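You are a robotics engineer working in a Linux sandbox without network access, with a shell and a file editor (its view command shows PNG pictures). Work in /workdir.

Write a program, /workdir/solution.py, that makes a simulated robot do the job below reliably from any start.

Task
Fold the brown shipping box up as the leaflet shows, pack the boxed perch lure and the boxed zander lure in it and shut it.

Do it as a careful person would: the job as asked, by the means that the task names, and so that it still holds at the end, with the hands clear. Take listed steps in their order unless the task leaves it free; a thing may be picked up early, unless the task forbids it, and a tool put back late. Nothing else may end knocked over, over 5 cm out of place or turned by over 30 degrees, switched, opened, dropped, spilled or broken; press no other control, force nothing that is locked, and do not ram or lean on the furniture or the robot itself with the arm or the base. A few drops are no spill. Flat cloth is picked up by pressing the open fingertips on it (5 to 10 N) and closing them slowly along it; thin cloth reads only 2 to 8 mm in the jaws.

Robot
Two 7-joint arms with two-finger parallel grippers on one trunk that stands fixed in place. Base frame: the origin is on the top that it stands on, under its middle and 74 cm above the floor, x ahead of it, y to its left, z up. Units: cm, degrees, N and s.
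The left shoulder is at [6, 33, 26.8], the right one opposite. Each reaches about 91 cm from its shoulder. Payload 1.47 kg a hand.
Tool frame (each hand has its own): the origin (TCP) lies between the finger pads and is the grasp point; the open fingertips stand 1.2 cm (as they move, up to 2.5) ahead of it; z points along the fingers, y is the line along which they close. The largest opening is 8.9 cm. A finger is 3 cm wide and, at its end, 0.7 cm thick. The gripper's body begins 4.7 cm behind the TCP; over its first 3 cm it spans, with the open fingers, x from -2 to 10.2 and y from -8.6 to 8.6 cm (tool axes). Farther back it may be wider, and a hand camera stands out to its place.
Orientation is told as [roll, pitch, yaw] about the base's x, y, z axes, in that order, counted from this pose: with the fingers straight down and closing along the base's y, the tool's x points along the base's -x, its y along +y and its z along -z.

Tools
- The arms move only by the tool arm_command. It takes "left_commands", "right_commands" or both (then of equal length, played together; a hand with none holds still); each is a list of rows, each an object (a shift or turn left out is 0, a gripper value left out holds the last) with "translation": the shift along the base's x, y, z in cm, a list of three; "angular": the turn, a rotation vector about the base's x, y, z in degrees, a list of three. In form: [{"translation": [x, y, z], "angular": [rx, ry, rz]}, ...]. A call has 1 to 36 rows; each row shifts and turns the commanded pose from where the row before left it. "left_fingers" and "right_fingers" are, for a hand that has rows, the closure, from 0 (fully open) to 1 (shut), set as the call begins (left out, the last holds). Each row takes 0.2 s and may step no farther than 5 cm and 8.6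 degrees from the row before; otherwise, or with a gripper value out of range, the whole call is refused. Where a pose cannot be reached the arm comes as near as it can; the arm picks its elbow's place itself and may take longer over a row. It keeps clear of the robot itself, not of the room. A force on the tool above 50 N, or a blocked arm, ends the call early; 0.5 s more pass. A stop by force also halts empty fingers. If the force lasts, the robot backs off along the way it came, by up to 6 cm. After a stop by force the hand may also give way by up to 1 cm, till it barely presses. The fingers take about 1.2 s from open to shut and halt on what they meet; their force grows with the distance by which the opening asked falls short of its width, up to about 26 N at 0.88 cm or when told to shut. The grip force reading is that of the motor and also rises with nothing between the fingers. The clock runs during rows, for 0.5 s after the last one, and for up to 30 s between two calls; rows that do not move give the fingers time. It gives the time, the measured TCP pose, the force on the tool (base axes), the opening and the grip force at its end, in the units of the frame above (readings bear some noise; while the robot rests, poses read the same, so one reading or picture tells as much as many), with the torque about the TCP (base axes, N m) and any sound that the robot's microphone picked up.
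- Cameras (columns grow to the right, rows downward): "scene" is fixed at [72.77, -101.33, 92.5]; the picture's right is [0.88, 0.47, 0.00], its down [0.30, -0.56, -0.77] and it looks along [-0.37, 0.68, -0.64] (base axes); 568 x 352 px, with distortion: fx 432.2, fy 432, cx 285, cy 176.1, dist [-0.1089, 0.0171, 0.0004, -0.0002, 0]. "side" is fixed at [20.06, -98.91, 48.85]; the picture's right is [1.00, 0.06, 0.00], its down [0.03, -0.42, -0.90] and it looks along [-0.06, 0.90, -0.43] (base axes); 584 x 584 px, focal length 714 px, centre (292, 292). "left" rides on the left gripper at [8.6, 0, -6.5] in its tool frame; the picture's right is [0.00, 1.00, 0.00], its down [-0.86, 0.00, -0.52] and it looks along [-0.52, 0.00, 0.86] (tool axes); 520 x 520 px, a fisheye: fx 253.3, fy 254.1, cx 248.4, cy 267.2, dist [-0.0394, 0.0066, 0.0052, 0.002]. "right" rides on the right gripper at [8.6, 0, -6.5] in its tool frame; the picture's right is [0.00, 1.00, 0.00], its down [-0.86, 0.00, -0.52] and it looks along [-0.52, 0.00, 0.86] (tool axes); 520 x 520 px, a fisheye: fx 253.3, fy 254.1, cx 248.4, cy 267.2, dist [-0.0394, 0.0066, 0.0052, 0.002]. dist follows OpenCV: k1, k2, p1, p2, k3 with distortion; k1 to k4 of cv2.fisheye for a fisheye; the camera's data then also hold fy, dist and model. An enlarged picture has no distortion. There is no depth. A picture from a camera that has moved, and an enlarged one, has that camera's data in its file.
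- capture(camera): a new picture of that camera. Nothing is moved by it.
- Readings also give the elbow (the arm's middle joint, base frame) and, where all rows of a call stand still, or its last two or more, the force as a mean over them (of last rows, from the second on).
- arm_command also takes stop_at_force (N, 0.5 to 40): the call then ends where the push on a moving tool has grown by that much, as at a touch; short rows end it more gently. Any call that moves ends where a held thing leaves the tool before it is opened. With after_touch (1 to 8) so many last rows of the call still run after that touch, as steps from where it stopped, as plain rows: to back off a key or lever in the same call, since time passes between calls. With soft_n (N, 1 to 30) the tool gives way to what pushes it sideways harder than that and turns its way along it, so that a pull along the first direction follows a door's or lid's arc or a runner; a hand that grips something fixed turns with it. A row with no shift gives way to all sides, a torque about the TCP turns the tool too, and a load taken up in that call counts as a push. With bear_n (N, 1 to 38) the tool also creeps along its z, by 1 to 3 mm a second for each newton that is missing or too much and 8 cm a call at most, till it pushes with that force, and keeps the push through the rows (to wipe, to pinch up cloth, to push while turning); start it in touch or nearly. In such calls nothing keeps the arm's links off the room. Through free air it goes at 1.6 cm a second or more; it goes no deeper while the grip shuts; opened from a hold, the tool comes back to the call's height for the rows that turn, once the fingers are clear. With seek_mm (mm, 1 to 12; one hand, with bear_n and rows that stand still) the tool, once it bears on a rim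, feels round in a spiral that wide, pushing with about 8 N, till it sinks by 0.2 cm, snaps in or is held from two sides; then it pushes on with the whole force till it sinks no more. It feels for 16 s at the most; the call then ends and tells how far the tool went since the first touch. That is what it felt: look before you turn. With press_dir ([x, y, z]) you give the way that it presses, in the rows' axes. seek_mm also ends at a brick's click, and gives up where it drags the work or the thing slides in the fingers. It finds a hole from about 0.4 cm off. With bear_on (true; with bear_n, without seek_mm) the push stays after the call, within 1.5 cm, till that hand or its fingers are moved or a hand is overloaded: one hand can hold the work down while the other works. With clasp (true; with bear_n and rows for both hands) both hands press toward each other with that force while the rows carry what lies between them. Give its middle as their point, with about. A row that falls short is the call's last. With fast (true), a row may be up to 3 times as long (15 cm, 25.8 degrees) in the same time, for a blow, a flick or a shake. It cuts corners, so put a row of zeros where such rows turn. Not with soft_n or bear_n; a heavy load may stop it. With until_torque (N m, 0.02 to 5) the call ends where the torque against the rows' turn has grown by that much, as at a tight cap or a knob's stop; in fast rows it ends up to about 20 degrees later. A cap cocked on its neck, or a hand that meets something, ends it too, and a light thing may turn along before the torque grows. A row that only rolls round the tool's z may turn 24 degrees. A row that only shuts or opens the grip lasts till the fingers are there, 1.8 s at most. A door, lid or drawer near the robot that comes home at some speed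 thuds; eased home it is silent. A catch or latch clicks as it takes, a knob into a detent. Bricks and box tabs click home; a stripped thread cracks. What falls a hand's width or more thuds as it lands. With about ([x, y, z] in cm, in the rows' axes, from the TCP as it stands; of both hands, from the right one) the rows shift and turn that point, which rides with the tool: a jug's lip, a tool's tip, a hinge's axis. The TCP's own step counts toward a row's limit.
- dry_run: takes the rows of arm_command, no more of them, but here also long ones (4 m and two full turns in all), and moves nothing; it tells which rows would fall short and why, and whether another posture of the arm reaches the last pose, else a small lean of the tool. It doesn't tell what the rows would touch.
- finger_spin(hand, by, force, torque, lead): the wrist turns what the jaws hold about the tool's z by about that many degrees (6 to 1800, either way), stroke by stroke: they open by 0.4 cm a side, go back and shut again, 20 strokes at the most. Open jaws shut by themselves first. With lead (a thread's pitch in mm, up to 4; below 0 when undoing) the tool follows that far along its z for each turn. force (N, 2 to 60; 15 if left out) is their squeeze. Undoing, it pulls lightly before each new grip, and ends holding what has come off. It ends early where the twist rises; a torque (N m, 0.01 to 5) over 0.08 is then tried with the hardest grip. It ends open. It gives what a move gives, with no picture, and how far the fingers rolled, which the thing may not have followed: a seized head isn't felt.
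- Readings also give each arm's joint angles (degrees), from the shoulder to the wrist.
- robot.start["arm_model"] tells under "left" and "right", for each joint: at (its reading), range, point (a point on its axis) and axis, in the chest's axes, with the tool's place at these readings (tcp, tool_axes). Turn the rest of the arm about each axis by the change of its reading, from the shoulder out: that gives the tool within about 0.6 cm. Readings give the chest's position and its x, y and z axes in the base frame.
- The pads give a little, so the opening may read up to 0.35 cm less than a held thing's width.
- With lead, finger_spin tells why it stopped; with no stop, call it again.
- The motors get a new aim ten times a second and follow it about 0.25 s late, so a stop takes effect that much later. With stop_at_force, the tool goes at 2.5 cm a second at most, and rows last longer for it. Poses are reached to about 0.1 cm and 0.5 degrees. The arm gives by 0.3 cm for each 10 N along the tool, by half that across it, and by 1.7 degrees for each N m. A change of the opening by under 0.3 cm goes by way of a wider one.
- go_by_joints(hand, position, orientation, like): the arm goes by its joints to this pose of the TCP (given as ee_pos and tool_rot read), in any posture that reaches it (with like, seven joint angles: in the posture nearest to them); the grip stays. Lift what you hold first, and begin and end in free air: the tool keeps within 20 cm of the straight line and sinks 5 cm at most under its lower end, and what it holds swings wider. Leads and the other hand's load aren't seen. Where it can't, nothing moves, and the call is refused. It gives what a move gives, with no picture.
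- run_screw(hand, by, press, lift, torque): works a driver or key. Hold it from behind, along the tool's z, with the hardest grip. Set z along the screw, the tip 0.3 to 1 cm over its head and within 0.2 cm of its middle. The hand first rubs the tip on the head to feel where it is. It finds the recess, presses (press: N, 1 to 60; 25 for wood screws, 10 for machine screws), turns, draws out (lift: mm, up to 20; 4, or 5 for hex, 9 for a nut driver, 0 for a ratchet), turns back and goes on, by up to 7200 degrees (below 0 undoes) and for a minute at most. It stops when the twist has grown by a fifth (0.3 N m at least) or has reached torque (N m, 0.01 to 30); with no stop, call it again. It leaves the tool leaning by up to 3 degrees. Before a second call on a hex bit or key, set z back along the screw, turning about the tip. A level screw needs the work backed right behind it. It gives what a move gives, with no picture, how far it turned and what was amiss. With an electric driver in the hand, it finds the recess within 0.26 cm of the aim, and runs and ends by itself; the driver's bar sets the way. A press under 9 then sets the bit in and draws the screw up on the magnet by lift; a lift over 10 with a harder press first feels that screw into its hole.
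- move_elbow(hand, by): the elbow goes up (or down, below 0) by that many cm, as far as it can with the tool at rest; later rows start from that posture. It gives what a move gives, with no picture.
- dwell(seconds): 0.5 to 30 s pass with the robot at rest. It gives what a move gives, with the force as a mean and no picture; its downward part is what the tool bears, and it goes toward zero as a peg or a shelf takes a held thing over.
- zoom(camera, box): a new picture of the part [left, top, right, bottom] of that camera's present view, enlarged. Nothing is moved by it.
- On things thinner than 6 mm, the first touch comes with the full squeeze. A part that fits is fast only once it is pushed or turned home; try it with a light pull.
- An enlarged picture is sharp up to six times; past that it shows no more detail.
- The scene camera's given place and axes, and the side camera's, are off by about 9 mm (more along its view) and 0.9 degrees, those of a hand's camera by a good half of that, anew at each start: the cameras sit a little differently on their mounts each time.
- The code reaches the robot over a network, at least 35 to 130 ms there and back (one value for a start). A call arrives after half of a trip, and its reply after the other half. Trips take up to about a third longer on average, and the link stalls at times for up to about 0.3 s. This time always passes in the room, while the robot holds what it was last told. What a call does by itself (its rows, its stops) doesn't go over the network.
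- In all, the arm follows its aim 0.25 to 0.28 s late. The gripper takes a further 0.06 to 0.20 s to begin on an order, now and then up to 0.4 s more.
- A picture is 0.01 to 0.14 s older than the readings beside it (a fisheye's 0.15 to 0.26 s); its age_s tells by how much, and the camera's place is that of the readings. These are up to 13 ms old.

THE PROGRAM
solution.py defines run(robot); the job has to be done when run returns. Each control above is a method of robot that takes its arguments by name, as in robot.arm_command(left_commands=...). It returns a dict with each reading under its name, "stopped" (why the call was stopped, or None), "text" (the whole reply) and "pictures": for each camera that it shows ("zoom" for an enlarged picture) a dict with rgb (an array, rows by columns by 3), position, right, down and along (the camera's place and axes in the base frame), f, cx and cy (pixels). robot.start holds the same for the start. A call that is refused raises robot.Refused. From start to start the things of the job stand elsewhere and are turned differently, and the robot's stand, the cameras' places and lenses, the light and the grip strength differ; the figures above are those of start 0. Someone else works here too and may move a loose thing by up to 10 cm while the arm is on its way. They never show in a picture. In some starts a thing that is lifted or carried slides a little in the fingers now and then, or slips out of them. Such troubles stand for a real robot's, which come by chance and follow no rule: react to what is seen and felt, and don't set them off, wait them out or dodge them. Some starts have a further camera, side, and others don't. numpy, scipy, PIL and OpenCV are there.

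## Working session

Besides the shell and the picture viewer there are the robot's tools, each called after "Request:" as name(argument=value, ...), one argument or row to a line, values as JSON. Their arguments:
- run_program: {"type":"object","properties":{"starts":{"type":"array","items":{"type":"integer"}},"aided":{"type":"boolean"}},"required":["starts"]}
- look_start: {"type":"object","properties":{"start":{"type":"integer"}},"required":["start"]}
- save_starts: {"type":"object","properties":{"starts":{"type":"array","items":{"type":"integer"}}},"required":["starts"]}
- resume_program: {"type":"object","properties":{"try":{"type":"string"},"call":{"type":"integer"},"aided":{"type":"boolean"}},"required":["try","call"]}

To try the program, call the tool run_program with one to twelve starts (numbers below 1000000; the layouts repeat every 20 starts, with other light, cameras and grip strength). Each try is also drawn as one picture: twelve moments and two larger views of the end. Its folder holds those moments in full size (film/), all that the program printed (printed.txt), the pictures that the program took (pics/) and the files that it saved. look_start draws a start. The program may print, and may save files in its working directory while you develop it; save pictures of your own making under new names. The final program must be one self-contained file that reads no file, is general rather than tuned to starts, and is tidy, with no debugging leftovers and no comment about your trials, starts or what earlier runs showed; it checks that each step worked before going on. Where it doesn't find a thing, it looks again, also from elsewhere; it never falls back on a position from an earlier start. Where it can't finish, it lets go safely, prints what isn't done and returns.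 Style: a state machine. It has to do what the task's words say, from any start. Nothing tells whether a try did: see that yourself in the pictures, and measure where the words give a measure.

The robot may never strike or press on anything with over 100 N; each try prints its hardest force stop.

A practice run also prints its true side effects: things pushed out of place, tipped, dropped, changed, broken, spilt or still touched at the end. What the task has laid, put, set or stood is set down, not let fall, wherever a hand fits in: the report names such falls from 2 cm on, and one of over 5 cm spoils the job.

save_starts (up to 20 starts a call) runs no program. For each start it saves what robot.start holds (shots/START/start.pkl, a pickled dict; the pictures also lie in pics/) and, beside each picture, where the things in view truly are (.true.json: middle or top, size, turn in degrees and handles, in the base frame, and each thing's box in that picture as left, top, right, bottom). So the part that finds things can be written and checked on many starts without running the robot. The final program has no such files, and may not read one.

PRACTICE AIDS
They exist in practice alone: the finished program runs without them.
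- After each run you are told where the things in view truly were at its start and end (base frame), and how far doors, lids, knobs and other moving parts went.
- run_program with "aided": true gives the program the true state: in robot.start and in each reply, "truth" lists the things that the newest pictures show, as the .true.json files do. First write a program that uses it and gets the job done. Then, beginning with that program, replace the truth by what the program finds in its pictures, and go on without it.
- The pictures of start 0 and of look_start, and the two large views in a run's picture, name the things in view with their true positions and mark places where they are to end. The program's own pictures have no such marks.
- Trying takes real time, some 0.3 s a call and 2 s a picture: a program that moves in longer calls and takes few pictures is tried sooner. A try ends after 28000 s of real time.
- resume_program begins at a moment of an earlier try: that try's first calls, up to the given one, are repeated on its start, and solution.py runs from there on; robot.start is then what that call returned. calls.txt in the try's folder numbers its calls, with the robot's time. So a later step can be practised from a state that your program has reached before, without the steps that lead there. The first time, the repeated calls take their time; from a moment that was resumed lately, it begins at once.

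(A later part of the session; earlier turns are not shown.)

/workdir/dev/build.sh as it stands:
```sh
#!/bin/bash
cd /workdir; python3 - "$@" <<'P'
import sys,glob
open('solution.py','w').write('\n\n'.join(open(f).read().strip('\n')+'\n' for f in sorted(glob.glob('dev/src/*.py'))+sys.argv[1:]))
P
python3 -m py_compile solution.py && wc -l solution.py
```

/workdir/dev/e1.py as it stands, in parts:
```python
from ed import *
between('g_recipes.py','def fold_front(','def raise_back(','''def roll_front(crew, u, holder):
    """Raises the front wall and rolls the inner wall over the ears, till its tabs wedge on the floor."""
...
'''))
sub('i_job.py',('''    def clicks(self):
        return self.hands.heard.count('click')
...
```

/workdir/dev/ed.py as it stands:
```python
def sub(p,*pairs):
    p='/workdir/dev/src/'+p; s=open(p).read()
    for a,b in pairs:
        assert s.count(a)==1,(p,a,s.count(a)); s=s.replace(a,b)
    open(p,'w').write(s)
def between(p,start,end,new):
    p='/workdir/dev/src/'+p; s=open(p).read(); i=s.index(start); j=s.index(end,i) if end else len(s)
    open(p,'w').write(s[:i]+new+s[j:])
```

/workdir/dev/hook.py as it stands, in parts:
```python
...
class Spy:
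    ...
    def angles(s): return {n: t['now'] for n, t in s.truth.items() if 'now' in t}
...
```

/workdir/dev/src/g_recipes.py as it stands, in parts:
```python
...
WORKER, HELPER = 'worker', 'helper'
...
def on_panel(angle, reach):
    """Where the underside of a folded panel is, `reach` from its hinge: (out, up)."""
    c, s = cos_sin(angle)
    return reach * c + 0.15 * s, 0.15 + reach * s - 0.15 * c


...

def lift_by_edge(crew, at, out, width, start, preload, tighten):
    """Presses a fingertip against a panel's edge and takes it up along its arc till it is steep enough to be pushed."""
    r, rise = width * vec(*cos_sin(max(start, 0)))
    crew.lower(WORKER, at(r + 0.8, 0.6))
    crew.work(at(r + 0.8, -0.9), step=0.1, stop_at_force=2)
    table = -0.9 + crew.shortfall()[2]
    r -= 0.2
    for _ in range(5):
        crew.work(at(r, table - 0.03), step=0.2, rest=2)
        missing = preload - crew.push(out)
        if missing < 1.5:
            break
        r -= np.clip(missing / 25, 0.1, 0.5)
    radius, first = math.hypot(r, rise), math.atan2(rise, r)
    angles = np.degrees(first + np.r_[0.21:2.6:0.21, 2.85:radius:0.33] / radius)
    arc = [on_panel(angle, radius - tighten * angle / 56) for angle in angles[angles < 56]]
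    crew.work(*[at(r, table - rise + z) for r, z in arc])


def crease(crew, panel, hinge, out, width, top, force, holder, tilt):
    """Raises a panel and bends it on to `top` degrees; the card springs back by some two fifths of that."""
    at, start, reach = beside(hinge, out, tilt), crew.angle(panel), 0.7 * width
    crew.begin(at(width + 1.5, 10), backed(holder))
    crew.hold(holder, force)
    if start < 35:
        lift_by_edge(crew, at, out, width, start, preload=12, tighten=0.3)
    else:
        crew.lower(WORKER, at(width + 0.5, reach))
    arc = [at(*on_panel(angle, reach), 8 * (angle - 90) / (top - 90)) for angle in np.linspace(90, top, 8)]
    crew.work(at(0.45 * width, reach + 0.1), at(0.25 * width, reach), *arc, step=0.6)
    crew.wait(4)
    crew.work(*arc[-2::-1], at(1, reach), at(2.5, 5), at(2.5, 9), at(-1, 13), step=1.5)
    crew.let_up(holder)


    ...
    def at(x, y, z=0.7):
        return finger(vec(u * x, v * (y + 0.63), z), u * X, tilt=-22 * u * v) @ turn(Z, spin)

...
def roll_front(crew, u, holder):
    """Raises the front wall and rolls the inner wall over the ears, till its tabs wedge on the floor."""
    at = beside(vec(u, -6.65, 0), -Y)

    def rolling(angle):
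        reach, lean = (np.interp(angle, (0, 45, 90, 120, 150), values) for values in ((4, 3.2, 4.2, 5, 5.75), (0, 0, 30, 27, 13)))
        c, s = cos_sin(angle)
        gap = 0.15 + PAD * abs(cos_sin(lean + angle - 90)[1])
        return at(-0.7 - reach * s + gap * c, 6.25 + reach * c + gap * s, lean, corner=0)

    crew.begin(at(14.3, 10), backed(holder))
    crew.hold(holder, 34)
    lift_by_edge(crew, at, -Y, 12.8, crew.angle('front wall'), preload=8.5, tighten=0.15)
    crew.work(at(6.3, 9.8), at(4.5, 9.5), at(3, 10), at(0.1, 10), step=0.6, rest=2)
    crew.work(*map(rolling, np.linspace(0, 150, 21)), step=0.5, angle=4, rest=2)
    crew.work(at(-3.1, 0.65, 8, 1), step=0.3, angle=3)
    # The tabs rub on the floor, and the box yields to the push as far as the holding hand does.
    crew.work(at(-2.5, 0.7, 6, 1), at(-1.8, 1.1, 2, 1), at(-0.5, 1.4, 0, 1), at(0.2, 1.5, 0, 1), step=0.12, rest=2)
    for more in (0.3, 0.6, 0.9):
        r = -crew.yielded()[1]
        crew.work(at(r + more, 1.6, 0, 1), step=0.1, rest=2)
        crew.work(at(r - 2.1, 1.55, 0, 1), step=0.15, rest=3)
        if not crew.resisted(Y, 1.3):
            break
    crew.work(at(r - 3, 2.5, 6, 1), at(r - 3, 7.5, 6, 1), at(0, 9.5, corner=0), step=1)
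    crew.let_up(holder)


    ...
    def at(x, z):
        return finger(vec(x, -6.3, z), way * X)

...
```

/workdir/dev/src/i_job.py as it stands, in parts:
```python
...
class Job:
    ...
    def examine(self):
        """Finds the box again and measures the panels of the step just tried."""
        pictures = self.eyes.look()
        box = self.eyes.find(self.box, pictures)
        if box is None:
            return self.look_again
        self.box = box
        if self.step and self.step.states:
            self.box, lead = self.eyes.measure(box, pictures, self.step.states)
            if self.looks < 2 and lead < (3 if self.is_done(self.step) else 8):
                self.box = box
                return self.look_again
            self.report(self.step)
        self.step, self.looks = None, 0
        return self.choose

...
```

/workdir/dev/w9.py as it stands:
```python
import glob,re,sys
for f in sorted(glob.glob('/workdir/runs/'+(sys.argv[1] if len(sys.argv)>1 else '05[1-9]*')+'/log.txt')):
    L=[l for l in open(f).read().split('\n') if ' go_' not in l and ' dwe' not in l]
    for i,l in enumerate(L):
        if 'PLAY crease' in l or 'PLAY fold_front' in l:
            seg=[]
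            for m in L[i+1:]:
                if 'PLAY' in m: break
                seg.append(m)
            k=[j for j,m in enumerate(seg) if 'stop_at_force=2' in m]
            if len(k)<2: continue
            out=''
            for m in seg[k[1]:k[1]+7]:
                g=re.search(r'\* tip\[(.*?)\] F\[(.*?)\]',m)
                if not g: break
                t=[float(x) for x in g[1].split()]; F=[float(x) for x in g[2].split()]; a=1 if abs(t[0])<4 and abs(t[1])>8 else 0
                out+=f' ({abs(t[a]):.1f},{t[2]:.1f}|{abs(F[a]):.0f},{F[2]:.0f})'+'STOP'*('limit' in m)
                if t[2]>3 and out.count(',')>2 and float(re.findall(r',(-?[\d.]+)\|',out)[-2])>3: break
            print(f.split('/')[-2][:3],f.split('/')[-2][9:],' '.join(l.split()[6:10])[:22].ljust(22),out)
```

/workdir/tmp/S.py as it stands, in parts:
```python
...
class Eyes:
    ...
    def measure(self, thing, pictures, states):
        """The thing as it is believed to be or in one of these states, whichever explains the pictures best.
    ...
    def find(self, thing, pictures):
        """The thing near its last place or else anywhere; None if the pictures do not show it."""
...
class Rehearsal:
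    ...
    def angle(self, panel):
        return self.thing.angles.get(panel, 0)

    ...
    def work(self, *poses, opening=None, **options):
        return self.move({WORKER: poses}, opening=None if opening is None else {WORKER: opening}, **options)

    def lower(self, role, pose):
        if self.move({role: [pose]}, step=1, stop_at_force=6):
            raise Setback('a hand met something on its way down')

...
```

```bash
cd /workdir; sed -i "s/if 'stop_at_force=2' in m\]/if 'stop_at_force=2' in m and not 'bear' in seg[min(j+1,len(seg)-1)]]/; s/if len(k)<2: continue/if len(k)<1: continue/; s/seg\[k\[1\]:k\[1\]+7\]/seg[k[0]+1:k[0]+8]/" dev/w9.py; python3 dev/w9.py | cut -c1-170
```

```text
053 0 left side [4] right     (17.1,0.1|3,2) (17.1,0.1|7,0) (17.1,0.1|10,2) (16.9,0.2|10,1) (16.9,0.2|10,-0) (14.8,4.5|15,10) (9.2,6.1|1,7)STOP
053 10 right side [1] left     (17.0,0.1|4,4) (17.0,0.1|12,2) (14.7,4.8|17,17) (7.2,2.4|9,17) (14.1,12.3|0,0) (2.7,11.0|2,1)
053 10 left side [0] right     (16.9,0.0|5,5) (16.9,0.0|12,8) (14.6,4.7|17,16) (7.0,2.2|10,19) (13.8,12.0|1,0) (7.2,11.4|1,-0)
053 10 front wall [0] left     (21.2,0.0|6,5) (16.8,9.2|0,0) (15.5,10.2|0,0)
053 10 front wall [0] left     (21.1,0.0|9,4) (16.8,9.2|3,2) (15.5,10.3|2,2)
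053 10 front wall [0] left     (20.7,0.0|2,3) (20.5,0.0|2,4) (20.3,-0.0|2,4) (20.1,0.0|2,3) (19.7,-0.0|0,0) (15.0,9.1|0,-1) (14.5,9.4|0,-0)
053 10 front wall [0] left     (20.5,0.0|0,0) (20.3,-0.0|3,4) (20.1,0.0|2,4) (19.8,0.0|0,-0) (19.6,-0.0|0,-0) (14.8,9.0|0,-0) (14.5,9.1|1,0)
053 15 left side [2] right     (17.0,0.1|2,3) (17.0,0.1|10,6) (17.0,0.1|10,3) (17.0,0.1|13,6) (14.7,4.8|16,15) (7.2,2.5|8,14) (13.7,12.3|0,-0)
053 15 right side [0] left     (17.0,0.0|5,1) (16.9,0.0|12,4) (14.7,4.7|15,14) (7.1,2.4|10,17) (13.7,12.1|0,-1) (7.2,11.1|0,-1)
053 15 front wall [0] right    (21.0,0.0|4,1) (21.0,0.0|7,1) (16.7,9.3|3,1) (15.3,10.3|2,1)
053 15 front wall [0] right    (20.9,0.0|2,2) (20.8,0.0|4,5) (20.6,-0.0|3,5) (20.5,0.0|3,6) (20.2,0.0|4,6) (15.7,9.0|1,-1) (14.9,9.7|1,0)
053 15 front wall [0] right    (20.5,0.0|0,0) (20.3,0.0|0,0) (20.0,0.0|0,1) (19.6,0.0|0,2) (19.4,0.0|1,2) (14.6,8.9|0,-1) (14.3,9.0|0,0)
053 15 front wall [0] right    (20.8,0.0|1,-0) (20.6,0.0|0,2) (20.3,0.0|2,3) (20.1,-0.0|2,3) (19.9,-0.0|2,4) (15.1,8.9|1,0) (14.9,9.2|0,1)
053 15 front wall [0] right    (20.6,0.0|0,3) (20.4,0.0|2,3) (20.2,0.0|2,3) (20.0,0.0|3,3) (19.8,0.0|2,3) (15.1,9.1|1,0) (14.6,9.5|0,-0)
053 5 right side [4] left     (17.1,0.1|2,2) (17.1,0.2|9,0) (17.1,0.3|11,0) (14.8,4.9|9,8) (7.6,2.6|4,14) (14.1,12.2|0,0) (2.5,11.0|1,0)
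054 0 left side [0] right     (17.1,-0.9|4,1) (17.1,-0.8|7,-0) (17.0,-0.7|9,0) (17.0,-0.6|11,-0) (14.4,3.3|4,2) (7.6,2.4|5,16) (13.9,12.1|0,-0)
054 0 right side [0] left     (16.9,-0.0|0,0)STOP
054 0 right side [0] left     (17.0,0.0|8,9) (17.0,0.0|11,11) (14.5,4.7|10,9) (7.1,2.1|15,21) (13.7,12.1|1,-0) (5.2,0.6|1,5) (7.1,11.8|0,0)
054 0 front wall [1] left     (21.0,-0.0|6,9) (21.0,-0.0|9,11) (16.7,9.3|3,0) (15.5,10.3|2,-1)
054 15 right side [1] left     (17.1,0.1|6,2) (17.1,0.1|12,4) (14.6,5.0|14,13) (7.3,2.4|9,17) (13.9,12.2|0,-1) (2.5,0.6|0,5) (2.8,11.5|0,0)
054 15 left side [0] right     (16.9,-0.0|3,3) (16.9,-0.0|9,6) (16.8,0.0|11,7) (14.7,4.4|16,13) (7.1,2.2|11,18) (13.8,12.1|0,-0) (5.2,0.5|1,5)
054 15 front wall [1] right    (20.8,0.0|4,4) (20.8,0.0|7,6) (16.5,9.3|4,2) (15.2,10.3|2,1)
054 15 front wall [1] right    (20.5,0.0|1,0) (20.2,-0.0|2,3) (19.9,0.0|0,-0) (19.7,0.0|0,0) (19.3,0.1|0,-0) (14.4,8.9|0,-0) (0.8,10.1|0,1)
054 15 right wing [0] right    (16.1,-0.8|0,-0) (16.1,-0.8|9,-1) (16.1,-0.8|9,0) (16.1,-0.8|10,1) (16.1,-0.8|10,1) (13.6,2.4|4,1) (7.4,1.4|1,2)
054 15 left wing [4] left      (15.7,0.1|5,3) (15.7,0.1|8,5) (15.7,0.1|11,5) (13.8,4.0|15,12) (6.8,1.5|0,2) (13.3,12.0|1,-0) (20.0,0.6|0,8)
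054 15 flap [0] left ..        (32.0,-0.9|6,0) (32.0,-0.9|8,-1) (32.0,-0.7|10,-0) (32.0,-0.7|12,-0) (29.6,2.6|4,2) (24.0,2.6|2,2) (29.6,11.8|0,0)
054 17 left side [1] right     (17.0,0.1|5,1) (17.0,0.2|11,1) (14.8,4.8|10,8) (7.2,2.6|7,16) (13.7,12.3|0,0) (2.5,0.6|2,6) (3.0,11.8|0,-0)
054 17 right side [1] left     (16.9,0.1|7,3) (16.9,0.1|15,9) (14.4,4.8|16,14) (6.8,2.3|11,17) (13.7,12.1|0,-0) (3.0,0.6|2,4) (2.5,11.6|1,-1)
054 17 front wall [1] left     (20.9,-0.0|12,3) (16.5,9.3|3,1) (15.1,10.4|3,1)
054 17 front wall [1] left     (20.8,-0.0|3,2) (20.5,0.0|2,3) (20.2,-0.0|2,3) (20.0,0.0|1,2) (19.7,0.0|1,4) (14.9,8.8|0,-1) (14.6,9.0|0,-0)
054 17 front wall [0] left     (20.6,0.1|1,0) (20.2,0.0|0,-0) (19.9,0.1|0,0) (19.6,0.1|0,0) (19.3,0.0|0,1) (14.3,9.0|0,0) (8.2,10.0|0,-0)
054 17 front wall [0] left     (20.5,0.0|0,-1) (20.2,-0.0|2,3) (19.9,-0.0|2,2) (19.7,-0.0|0,2) (19.3,0.0|1,2) (14.4,8.9|1,-0) (14.2,9.1|0,-0)
054 17 front wall [0] left     (20.6,0.0|2,3) (20.4,-0.0|2,3) (20.0,0.0|1,2) (19.7,-0.0|2,4) (19.4,0.0|0,-0) (14.7,8.9|0,0) (14.4,9.0|0,0)
054 9 left side [0] right     (17.0,0.0|3,2) (17.0,0.0|9,0) (17.0,0.1|12,1) (14.8,4.8|13,12) (7.4,2.3|8,19) (13.9,12.0|0,0) (5.2,0.5|0,7)
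054 9 right side [0] left     (16.8,0.0|8,7) (16.8,0.0|10,8) (16.8,0.0|11,8) (14.0,4.4|4,2) (7.0,2.3|13,16) (13.7,11.9|0,-1) (5.4,0.5|2,4)
054 9 front wall [3] left     (20.9,0.0|8,6) (16.6,9.2|3,1) (15.2,10.2|2,0)
054 9 front wall [2] left     (20.8,0.0|2,3) (20.6,0.0|2,2) (20.3,0.0|1,4) (20.0,0.0|2,4) (19.8,0.0|2,4) (15.1,8.9|1,-1) (14.7,9.1|1,0)
054 9 front wall [1] left     (20.7,0.0|0,0) (20.3,0.1|0,-0) (20.0,0.1|1,-0) (19.6,0.0|0,-0) (19.2,0.0|1,2) (14.3,8.9|0,0) (8.1,10.0|0,-0)
054 9 front wall [1] left     (20.6,-0.0|1,1) (20.3,0.0|0,1) (20.1,0.0|0,-1) (19.7,0.0|0,1) (19.4,0.0|0,0) (14.5,9.0|0,-1) (8.3,10.0|0,1)
054 9 front wall [1] right    (21.4,0.0|1,1) (21.1,-0.0|1,2) (20.8,0.0|1,1) (20.3,0.0|1,2) (20.1,0.0|0,2) (15.1,8.9|0,-1) (8.7,10.0|0,-0)
057 21 left side [2] right     (17.1,0.1|2,3) (17.0,0.1|12,4) (14.9,4.6|16,13) (13.3,5.5|0,0)STOP
057 22 left side [1] right     (17.1,0.1|4,1) (17.1,0.1|16,5) (14.8,4.8|15,14) (7.3,2.5|9,17) (10.0,13.3|0,-0) (2.4,0.7|0,5) (2.6,11.8|0,-2)
057 25 right side [0] left     (17.1,-0.0|2,0) (17.0,0.1|7,1) (17.0,0.1|9,-0) (16.9,0.1|11,0) (15.0,4.5|11,8) (7.4,2.5|5,15) (9.9,13.1|0,0)
057 30 left side [2] right     (17.0,0.1|4,5) (17.0,0.1|14,6) (14.8,4.7|16,16) (13.3,5.6|0,-0)STOP
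```

```bash
cd /workdir/dev; cat > /tmp/e.py <<'E'
from ed import *
sub('g_recipes.py',('''def lift_by_edge(crew, at, out, width, start, preload, tighten):
    """Presses a fingertip against a panel's edge and takes it up along its arc till it is steep enough to be pushed."""''',
'''def lift_by_edge(crew, at, out, width, start, end, preload, tighten):
    """Presses a fingertip against a panel's edge and takes it up along its arc, from `start` to `end` degrees."""'''),
('''    arc = [on_panel(angle, radius - tighten * angle / 56) for angle in angles[angles < 56]]
    crew.work(*[at(r, table - rise + z) for r, z in arc])
''','''    arc = [on_panel(angle, radius - np.interp(angle, (0, 56, 85), (0, tighten, 0))) for angle in [*angles[angles < end - 1], end]]
    crew.work(*[at(r, table - rise + z) for r, z in arc])
'''),
('''    if start < 35:
        lift_by_edge(crew, at, out, width, start, preload=12, tighten=0.3)
    else:
        crew.lower(WORKER, at(width + 0.5, reach))
''','''    if start < 38:
        # The fingertip ends wedged on the cut edge, and has to let go before it can push the panel's face.
        lift_by_edge(crew, at, out, width, start, 85, preload=12, tighten=0.3)
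        crew.work(at(1, width + 1.3), at(width + 0.6, width + 1.3), step=0.8)
    crew.lower(WORKER, at(width + 0.6, 0.45 * width))
'''),
("crew.work(at(0.45 * width, reach + 0.1), at(0.25 * width, reach), *arc, step=0.6)","crew.work(at(0.6 * width, 0.45 * width), at(0.25 * width, reach), *arc, step=0.6)"),
("crew.angle('front wall'), preload=8.5","crew.angle('front wall'), 55, preload=8.5"))
E
PYTHONPATH=. python3 /tmp/e.py; timeout 300 python3 dry.py 5 | tail -3; cat ../tmp/dB.txt | tail -n +17; ./build.sh dev/hook.py
```

```text
5 cpu 77s robot 1078s calls 396 pics 117 rs:l! SLIDE:r!(21,6,86) ls:r SLIDE:r(27,15,156) lfei:l lbei:r! SLIDE:r(24,-3,-4) rbei:l!! SLIDE:r(24,3,-14) rfei:r! SLIDE:r(30,9,146) fw:l SLIDE:r(18,24,-124) rw:r lw:l SLIDE:l!(36,21,146) f:r SLIDE:l(27,3,176) bw:r pick:r! pl:r! pick:r! zl:r! SLIDE:r(27,-6,-174) l:r <<The box is folded, packed and shut.>> 
     {}
9 cpu 37s robot 868s calls 310 pics 97 ls:r SLIDE:r(39,-12,106) rs:l rfei:l lfei:r SLIDE:l(45,-15,-164) rbei:r lbei:r fw:l SLIDE:l(30,-3,-134) f:r rw:r lw:l bw:r pick:r pl:r pick:r zl:r SLIDE:l(36,-6,-174) l:r <<The box is folded, packed and shut.>> 
     {}
10 cpu 58s robot 1026s calls 369 pics 117 DRAG:r(15,3,92) DRAG:r(24,-6,92) rs:l ls:r rfei:l SLIDE:l(24,-6,132) lfei:r SLIDE:l(21,-9,-68) lbei:l rbei:r! SLIDE:l(24,3,132) fw:l SLIDE:r(21,12,-158) lw:l SLIDE:l!(18,15,-68) SLIDE:l(21,-12,-18) rw:r f:l! bw:l pick:l! pl:l! pick:l! zl:l! SLIDE:l(24,9,-8) l:l <<The box is folded, packed and shut.>> 
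     {}
11 cpu 47s robot 871s calls 306 pics 97 ls:r SLIDE:l(42,-9,49) rs:l lfei:r rfei:r SLIDE:l(42,-9,-1) rbei:l SLIDE:r(42,-9,-11) lbei:l fw:r f:l rw:r SLIDE:l(39,6,169) lw:r bw:r pick:r pl:r pick:l! zl:l! l:r <<The box is folded, packed and shut.>> 
     {'joint': (-0.5, 'raise the back wall', True)}
12 cpu 41s robot 882s calls 309 pics 97 rs:l SLIDE:l(45,-12,-162) ls:l rbei:r lbei:r SLIDE:l(42,-6,118) lfei:r rfei:l fw:l lw:r SLIDE:l(27,-9,-72) rw:r f:l bw:l pick:l pl:l pick:r zl:r SLIDE:l(42,-15,-12) l:l <<The box is folded, packed and shut.>> 
     {}
2128 solution.py
```

```bash
cd /workdir/dev; cat > /tmp/e.py <<'E'
from ed import *
sub('i_job.py',('''        box = self.eyes.find(self.box, pictures)
        if box is None:
            return self.look_again
        self.box = box
        if self.step and self.step.states:
            self.box, lead = self.eyes.measure(box, pictures, self.step.states)
''','''        box, states = self.eyes.find(self.box, pictures), self.step and self.step.states
        if box is None and states:
            box = self.eyes.find(self.eyes.measure(self.box, pictures, states)[0], pictures)
        if box is None:
            return self.look_again
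        self.box = box
        if states:
            self.box, lead = self.eyes.measure(box, pictures, states)
'''))
E
PYTHONPATH=. python3 /tmp/e.py; ./build.sh dev/hook.py
```

```text
2130 solution.py
```

Request:
run_program(
  starts=[22,30,25,21],
  aided=true,
)

```text
start 22: the program ran to its end; ended at 1109 s after 546 calls; force stops 0; side effects: none; picture: runs/058_start22/film.png
truly, at the start (base frame, cm): brown shipping box middle [21.5, -2.6, 0.2], turned 113.0 degrees; boxed perch lure middle [18.7, 31.3, 1.9], turned -89.0 degrees; brown shipping box inside top [21.3, -2.7, 0.3], turned 113.0 degrees; boxed zander lure middle [27.3, 31.3, 1.9], turned -89.0 degrees; boxed roach lure middle [35.9, 31.4, 1.9], turned -89.0 degrees; brown shipping box inner wall middle [36.6, 3.9, 0.2], turned to 0.0 degrees (shut 90.0, open 0.0); brown shipping box wall top middle [33.5, 2.6, 0.2], turned to 0.0 degrees (shut 90.0, open 0.0); order board middle [26.5, 31.3, 0.6], turned -89.0 degrees; brown shipping box front wall middle [30.4, 1.2, 0.2], turned to -0.0 degrees (shut 90.0, open 0.0); brown shipping box left front ear middle [34.9, -10.4, 0.2], turned to -0.0 degrees (shut 90.0, open 0.0); brown shipping box right front ear middle [25.1, 12.5, 0.2], turned to -0.0 degrees (shut 90.0, open 0.0); brown shipping box left side middle [26.4, -14.1, 0.2], turned to -0.0 degrees (shut 90.0, open 0.0); brown shipping box right side middle [16.6, 8.8, 0.2], turned to -0.0 degrees (shut 90.0, open 0.0)
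truly, at the end (base frame, cm): brown shipping box middle [37.9, -11.6, 0.2], turned 2.0 degrees; boxed perch lure middle [38.0, -13.4, 1.3], turned 2.0 degrees; brown shipping box inside top [37.9, -11.5, 0.3], turned 2.0 degrees; boxed zander lure middle [37.7, -8.0, 1.3], turned -178.0 degrees; brown shipping box wall top middle [38.1, -18.0, 6.3], turned to 83.3 degrees (shut 90.0, open 0.0); brown shipping box lid flap middle [38.1, -17.1, 4.1], turned to 89.7 degrees (shut 90.0, open 0.0); brown shipping box lid middle [37.9, -10.9, 6.5], turned to 90.0 degrees (shut 90.0, open 0.0); brown shipping box inner wall middle [38.1, -17.6, 3.3], turned to 96.0 degrees (shut 90.0, open 0.0); brown shipping box front wall middle [38.1, -18.3, 3.2], turned to 89.6 degrees (shut 90.0, open 0.0); brown shipping box back wall middle [37.8, -4.9, 3.2], turned to 87.8 degrees (shut 90.0, open 0.0); brown shipping box left front ear middle [31.6, -18.1, 3.2], turned to 89.6 degrees (shut 90.0, open 0.0); brown shipping box right front ear middle [44.6, -17.8, 3.2], turned to 89.6 degrees (shut 90.0, open 0.0); brown shipping box left back ear middle [31.3, -5.5, 3.2], turned to 89.5 degrees (shut 90.0, open 0.0); brown shipping box right back ear middle [44.2, -5.1, 3.2], turned to 89.5 degrees (shut 90.0, open 0.0); brown shipping box left lid wing middle [29.0, -11.5, 4.3], turned to 91.7 degrees (shut 90.0, open 0.0); brown shipping box right lid wing middle [46.8, -11.1, 4.3], turned to 90.6 degrees (shut 90.0, open 0.0)
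truly, parts that move: brown shipping box inner wall turns from 90 (shut) to 0 (open) degrees: 0 at the start, 0 to 108.5 on the way, 96 at the end; brown shipping box wall top turns from 90 (shut) to 0 (open) degrees: 0 at the start, 0 to 98.2 on the way, 83.3 at the end; brown shipping box front wall turns from 90 (shut) to 0 (open) degrees: -0 at the start, -0 to 90.4 on the way, 89.6 at the end; brown shipping box left front ear turns from 90 (shut) to 0 (open) degrees: -0 at the start, -50.9 to 150.5 on the way, 89.6 at the end; brown shipping box right front ear turns from 90 (shut) to 0 (open) degrees: -0 at the start, -40.8 to 154.4 on the way, 89.6 at the end; brown shipping box left side turns from 90 (shut) to 0 (open) degrees: -0 at the start, -0 to 152.9 on the way, 89.7 at the end; brown shipping box right side turns from 90 (shut) to 0 (open) degrees: -0 at the start, -0 to 150.2 on the way, 89.9 at the end; brown shipping box right back ear turns from 90 (shut) to 0 (open) degrees: 0 at the start, -40.8 to 150.8 on the way, 89.5 at the end
414 Setback: the right hand cannot go there.
437 Setback: the perch has moved.
543 The box is folded, packed and shut.

start 30: the program ran to its end; ended at 1476 s after 743 calls; force stops 0; side effects: none; picture: runs/058_start30/film.png
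truly, at the start (base frame, cm): brown shipping box middle [8.3, 15.3, 0.2], turned 92.0 degrees; boxed perch lure middle [17.6, 53.5, 1.9], turned 84.0 degrees; brown shipping box inside top [8.1, 15.3, 0.3], turned 92.0 degrees; boxed zander lure middle [9.0, 54.3, 1.9], turned 84.0 degrees; boxed roach lure middle [0.5, 55.2, 1.9], turned 84.0 degrees; order board middle [9.8, 54.3, 0.6], turned 84.0 degrees; brown shipping box inner wall middle [24.7, 15.8, 0.2], turned to -0.0 degrees (shut 90.0, open 0.0); brown shipping box wall top middle [21.4, 15.7, 0.2], turned to -0.0 degrees (shut 90.0, open 0.0); brown shipping box left front ear middle [17.9, 3.1, 0.2], turned to -0.0 degrees (shut 90.0, open 0.0); brown shipping box front wall middle [18.0, 15.6, 0.2], turned to -0.0 degrees (shut 90.0, open 0.0)
truly, at the end (base frame, cm): brown shipping box middle [24.0, 11.9, 0.2], turned -7.0 degrees; boxed perch lure middle [23.9, 10.4, 1.3], turned 173.0 degrees; brown shipping box inside top [24.0, 12.0, 0.3], turned -7.0 degrees; boxed zander lure middle [24.5, 15.4, 1.3], turned 173.0 degrees; brown shipping box wall top middle [23.2, 5.6, 6.3], turned to 84.9 degrees (shut 90.0, open 0.0); brown shipping box lid middle [24.1, 12.6, 6.3], turned to 91.5 degrees (shut 90.0, open 0.0); brown shipping box lid flap middle [23.3, 6.4, 3.8], turned to 88.4 degrees (shut 90.0, open 0.0); brown shipping box inner wall middle [23.2, 5.9, 3.3], turned to 94.4 degrees (shut 90.0, open 0.0); brown shipping box front wall middle [23.1, 5.2, 3.2], turned to 89.6 degrees (shut 90.0, open 0.0); brown shipping box right front ear middle [29.6, 4.7, 3.2], turned to 89.6 degrees (shut 90.0, open 0.0); brown shipping box back wall middle [24.9, 18.6, 3.2], turned to 87.9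 degrees (shut 90.0, open 0.0); brown shipping box left front ear middle [16.8, 6.4, 3.2], turned to 89.6 degrees (shut 90.0, open 0.0); brown shipping box right back ear middle [31.2, 17.3, 3.2], turned to 89.5 degrees (shut 90.0, open 0.0); brown shipping box right lid wing middle [32.8, 11.1, 4.1], turned to 92.5 degrees (shut 90.0, open 0.0); brown shipping box left lid wing middle [15.3, 13.4, 4.1], turned to 92.4 degrees (shut 90.0, open 0.0); brown shipping box right side middle [33.3, 10.6, 3.2], turned to 89.5 degrees (shut 90.0, open 0.0)
truly, parts that move: brown shipping box inner wall turns from 90 (shut) to 0 (open) degrees: -0 at the start, -0 to 110.2 on the way, 94.4 at the end; brown shipping box wall top turns from 90 (shut) to 0 (open) degrees: -0 at the start, -0 to 98.2 on the way, 84.9 at the end; brown shipping box left front ear turns from 90 (shut) to 0 (open) degrees: -0 at the start, -47.9 to 151.2 on the way, 89.6 at the end; brown shipping box front wall turns from 90 (shut) to 0 (open) degrees: -0 at the start, -0.2 to 90.4 on the way, 89.6 at the end; brown shipping box right front ear turns from 90 (shut) to 0 (open) degrees: -0 at the start, -47.3 to 151.2 on the way, 89.6 at the end; brown shipping box right side turns from 90 (shut) to 0 (open) degrees: -0 at the start, -0 to 151.9 on the way, 89.5 at the end; brown shipping box left side turns from 90 (shut) to 0 (open) degrees: -0 at the start, -0 to 152 on the way, 89.6 at the end; brown shipping box back wall turns from 90 (shut) to 0 (open) degrees: -0 at the start, -1 to 90.4 on the way, 87.9 at the end
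543 Not done yet: raise the back wall.
567 Not done yet: raise the back wall.
634 Setback: the box has moved.
740 The box is folded, packed and shut.

start 25: the program ran to its end; ended at 694 s after 339 calls; force stops 1, the hardest at 50 N; side effects: none; picture: runs/058_start25/film.png
truly, at the start (base frame, cm): brown shipping box middle [9.3, -15.2, 0.2], turned -4.0 degrees; boxed perch lure middle [10.5, -51.1, 1.9], turned -87.0 degrees; brown shipping box inside top [9.3, -15.0, 0.3], turned -4.0 degrees; boxed zander lure middle [19.1, -50.7, 1.9], turned -87.0 degrees; shipping box leaflet middle [52.6, -19.8, 13.3], turned -91.0 degrees; order board middle [18.3, -50.7, 0.6], turned -87.0 degrees; brown shipping box right back ear middle [22.3, -6.8, 0.2], turned to 0.0 degrees (shut 90.0, open 0.0); brown shipping box right lid wing middle [21.7, 3.3, 0.2], turned to 0.0 degrees (shut 90.0, open 0.0); brown shipping box right side middle [21.8, -16.0, 0.2], turned to -0.0 degrees (shut 90.0, open 0.0); boxed roach lure middle [27.7, -50.2, 1.9], turned -87.0 degrees; brown shipping box right front ear middle [21.1, -25.3, 0.2], turned to -0.0 degrees (shut 90.0, open 0.0)
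truly, at the end (base frame, cm): brown shipping box middle [33.1, 9.0, 0.2], turned -14.0 degrees; boxed perch lure middle [10.5, -51.1, 1.9], turned -87.0 degrees; brown shipping box inside top [33.2, 9.1, 0.3], turned -14.0 degrees; boxed zander lure middle [19.1, -50.7, 1.9], turned -87.0 degrees; brown shipping box right front ear middle [38.1, 1.0, 3.4], turned to 86.6 degrees (shut 90.0, open 0.0); brown shipping box left back ear middle [28.3, 16.9, 3.4], turned to 86.0 degrees (shut 90.0, open 0.0); brown shipping box left front ear middle [25.2, 4.3, 3.4], turned to 87.5 degrees (shut 90.0, open 0.0); brown shipping box right back ear middle [41.2, 13.7, 3.4], turned to 85.4 degrees (shut 90.0, open 0.0); brown shipping box front wall middle [30.8, -0.5, 0.4], turned to 5.3 degrees (shut 90.0, open 0.0); brown shipping box back wall middle [35.5, 18.4, 0.2], turned to 0.0 degrees (shut 90.0, open 0.0); brown shipping box right side middle [42.5, 6.6, 3.2], turned to 85.4 degrees (shut 90.0, open 0.0); brown shipping box wall top middle [30.0, -3.8, 0.7], turned to -1.3 degrees (shut 90.0, open 0.0); brown shipping box left side middle [23.9, 11.3, 3.2], turned to 87.1 degrees (shut 90.0, open 0.0); brown shipping box inner wall middle [29.2, -7.0, 0.9], turned to -0.9 degrees (shut 90.0, open 0.0); brown shipping box lid middle [37.7, 27.3, 0.2], turned to -0.0 degrees (shut 90.0, open 0.0); brown shipping box left lid wing middle [26.9, 30.3, 0.2], turned to 0.3 degrees (shut 90.0, open 0.0)
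truly, parts that move: brown shipping box right back ear turns from 90 (shut) to 0 (open) degrees: 0 at the start, -29.6 to 148.3 on the way, 85.4 at the end; brown shipping box right lid wing turns from 90 (shut) to 0 (open) degrees: 0 at the start, 0 to 0 on the way, 0 at the end; brown shipping box right side turns from 90 (shut) to 0 (open) degrees: -0 at the start, -0 to 147.6 on the way, 85.4 at the end; brown shipping box right front ear turns from 90 (shut) to 0 (open) degrees: -0 at the start, -29.7 to 150.6 on the way, 86.6 at the end; brown shipping box lid flap turns from 90 (shut) to 0 (open) degrees: -0 at the start, -0 to -0 on the way, 0 at the end; brown shipping box lid turns from 90 (shut) to 0 (open) degrees: -0 at the start, -0.1 to 0.7 on the way, -0 at the end; brown shipping box front wall turns from 90 (shut) to 0 (open) degrees: -0 at the start, -0.1 to 5.3 on the way, 5.3 at the end; brown shipping box wall top turns from 90 (shut) to 0 (open) degrees: 0 at the start, -1.3 to 1 on the way, -1.3 at the end
160 Setback: the left hand cannot go there.
167 Setback: stopped (left hand): the arm was blocked (forearm on something outside); the commanded pose is now the measured one.
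172 Setback: stopped (left hand): the arm was blocked (forearm on something outside); the commanded pose is now the measured one.
177 Setback: stopped (left hand): the arm was blocked (forearm on something outside); the commanded pose is now the measured one.
182 Setback: stopped (left hand): the force on the tool passed its limit at 50 N (the readings are from after the stop); the commanded
187 Setback: stopped (left hand): the arm was blocked (forearm on something outside); the commanded pose is now the measured one.
330 Setback: the jaws did not close on what they should.
336 Not done yet: fold the front wall.
336 Cannot go on: dev limit.
336 Not done: fold the front wall; crease the right wing; crease the left wing; crease the flap; raise the back wall; pack the perch l

start 21: the program ran to its end; ended at 1045 s after 522 calls; force stops 1, the hardest at 50 N; side effects: none; picture: runs/058_start21/film.png
truly, at the start (base frame, cm): brown shipping box middle [24.9, -8.4, 0.2], turned 80.0 degrees; boxed perch lure middle [29.8, 30.1, 1.9], turned 174.0 degrees; brown shipping box inside top [24.7, -8.4, 0.3], turned 80.0 degrees; boxed zander lure middle [28.9, 21.6, 1.9], turned 174.0 degrees; brown shipping box inner wall middle [41.1, -11.3, 0.2], turned to -0.0 degrees (shut 90.0, open 0.0); brown shipping box wall top middle [37.8, -10.7, 0.2], turned to -0.0 degrees (shut 90.0, open 0.0); brown shipping box front wall middle [34.5, -10.1, 0.2], turned to -0.0 degrees (shut 90.0, open 0.0); brown shipping box right front ear middle [36.2, 2.2, 0.2], turned to -0.0 degrees (shut 90.0, open 0.0); brown shipping box left front ear middle [31.8, -22.3, 0.2], turned to -0.0 degrees (shut 90.0, open 0.0); brown shipping box right side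 middle [27.1, 3.9, 0.2], turned to -0.0 degrees (shut 90.0, open 0.0); order board middle [29.0, 22.4, 0.6], turned 174.0 degrees; brown shipping box left side middle [22.7, -20.6, 0.2], turned to -0.0 degrees (shut 90.0, open 0.0); boxed roach lure middle [28.0, 13.0, 1.9], turned 174.0 degrees; brown shipping box back wall middle [15.3, -6.6, 0.2], turned to -0.0 degrees (shut 90.0, open 0.0); brown shipping box right back ear middle [18.0, 5.5, 0.2], turned to 0.0 degrees (shut 90.0, open 0.0); brown shipping box left back ear middle [13.6, -19.0, 0.2], turned to 0.0 degrees (shut 90.0, open 0.0)
truly, at the end (base frame, cm): brown shipping box middle [39.1, -9.2, 0.2], turned 159.0 degrees; boxed perch lure middle [39.8, -7.5, 1.3], turned -21.0 degrees; brown shipping box inside top [39.0, -9.4, 0.3], turned 159.0 degrees; brown shipping box wall top middle [41.4, -3.3, 6.3], turned to 82.3 degrees (shut 90.0, open 0.0); brown shipping box lid middle [38.8, -9.9, 6.3], turned to 91.4 degrees (shut 90.0, open 0.0); brown shipping box lid flap middle [41.1, -4.1, 3.8], turned to 88.4 degrees (shut 90.0, open 0.0); brown shipping box inner wall middle [41.2, -3.7, 3.3], turned to 97.0 degrees (shut 90.0, open 0.0); brown shipping box front wall middle [41.5, -3.0, 3.2], turned to 89.6 degrees (shut 90.0, open 0.0); brown shipping box left front ear middle [47.4, -5.6, 3.2], turned to 89.6 degrees (shut 90.0, open 0.0); brown shipping box back wall middle [36.6, -15.6, 3.2], turned to 87.9 degrees (shut 90.0, open 0.0); brown shipping box right front ear middle [35.3, -1.0, 3.2], turned to 89.6 degrees (shut 90.0, open 0.0); brown shipping box left back ear middle [42.8, -17.5, 3.2], turned to 89.5 degrees (shut 90.0, open 0.0); brown shipping box left lid wing middle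 [47.3, -12.8, 4.1], turned to 90.3 degrees (shut 90.0, open 0.0); brown shipping box left side middle [47.9, -12.6, 3.2], turned to 89.9 degrees (shut 90.0, open 0.0); brown shipping box right side middle [30.3, -5.8, 3.2], turned to 89.8 degrees (shut 90.0, open 0.0); boxed roach lure middle [28.0, 13.0, 1.9], turned 174.0 degrees
truly, parts that move: brown shipping box inner wall turns from 90 (shut) to 0 (open) degrees: -0 at the start, -0 to 109.9 on the way, 97 at the end; brown shipping box wall top turns from 90 (shut) to 0 (open) degrees: -0 at the start, -0 to 97.6 on the way, 82.3 at the end; brown shipping box front wall turns from 90 (shut) to 0 (open) degrees: -0 at the start, -0 to 90.5 on the way, 89.6 at the end; brown shipping box right front ear turns from 90 (shut) to 0 (open) degrees: -0 at the start, -37.3 to 153 on the way, 89.6 at the end; brown shipping box left front ear turns from 90 (shut) to 0 (open) degrees: -0 at the start, -41.6 to 150.9 on the way, 89.6 at the end; brown shipping box right side turns from 90 (shut) to 0 (open) degrees: -0 at the start, -0 to 149.3 on the way, 89.8 at the end; brown shipping box left side turns from 90 (shut) to 0 (open) degrees: -0 at the start, -0 to 150.4 on the way, 89.9 at the end; brown shipping box back wall turns from 90 (shut) to 0 (open) degrees: -0 at the start, -0.4 to 90.4 on the way, 87.9 at the end
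25 Setback: stopped in row 18 (right hand): the force on the tool passed its limit at 50 N (the readings are from after the stop); th
519 The box is folded, packed and shut.
```

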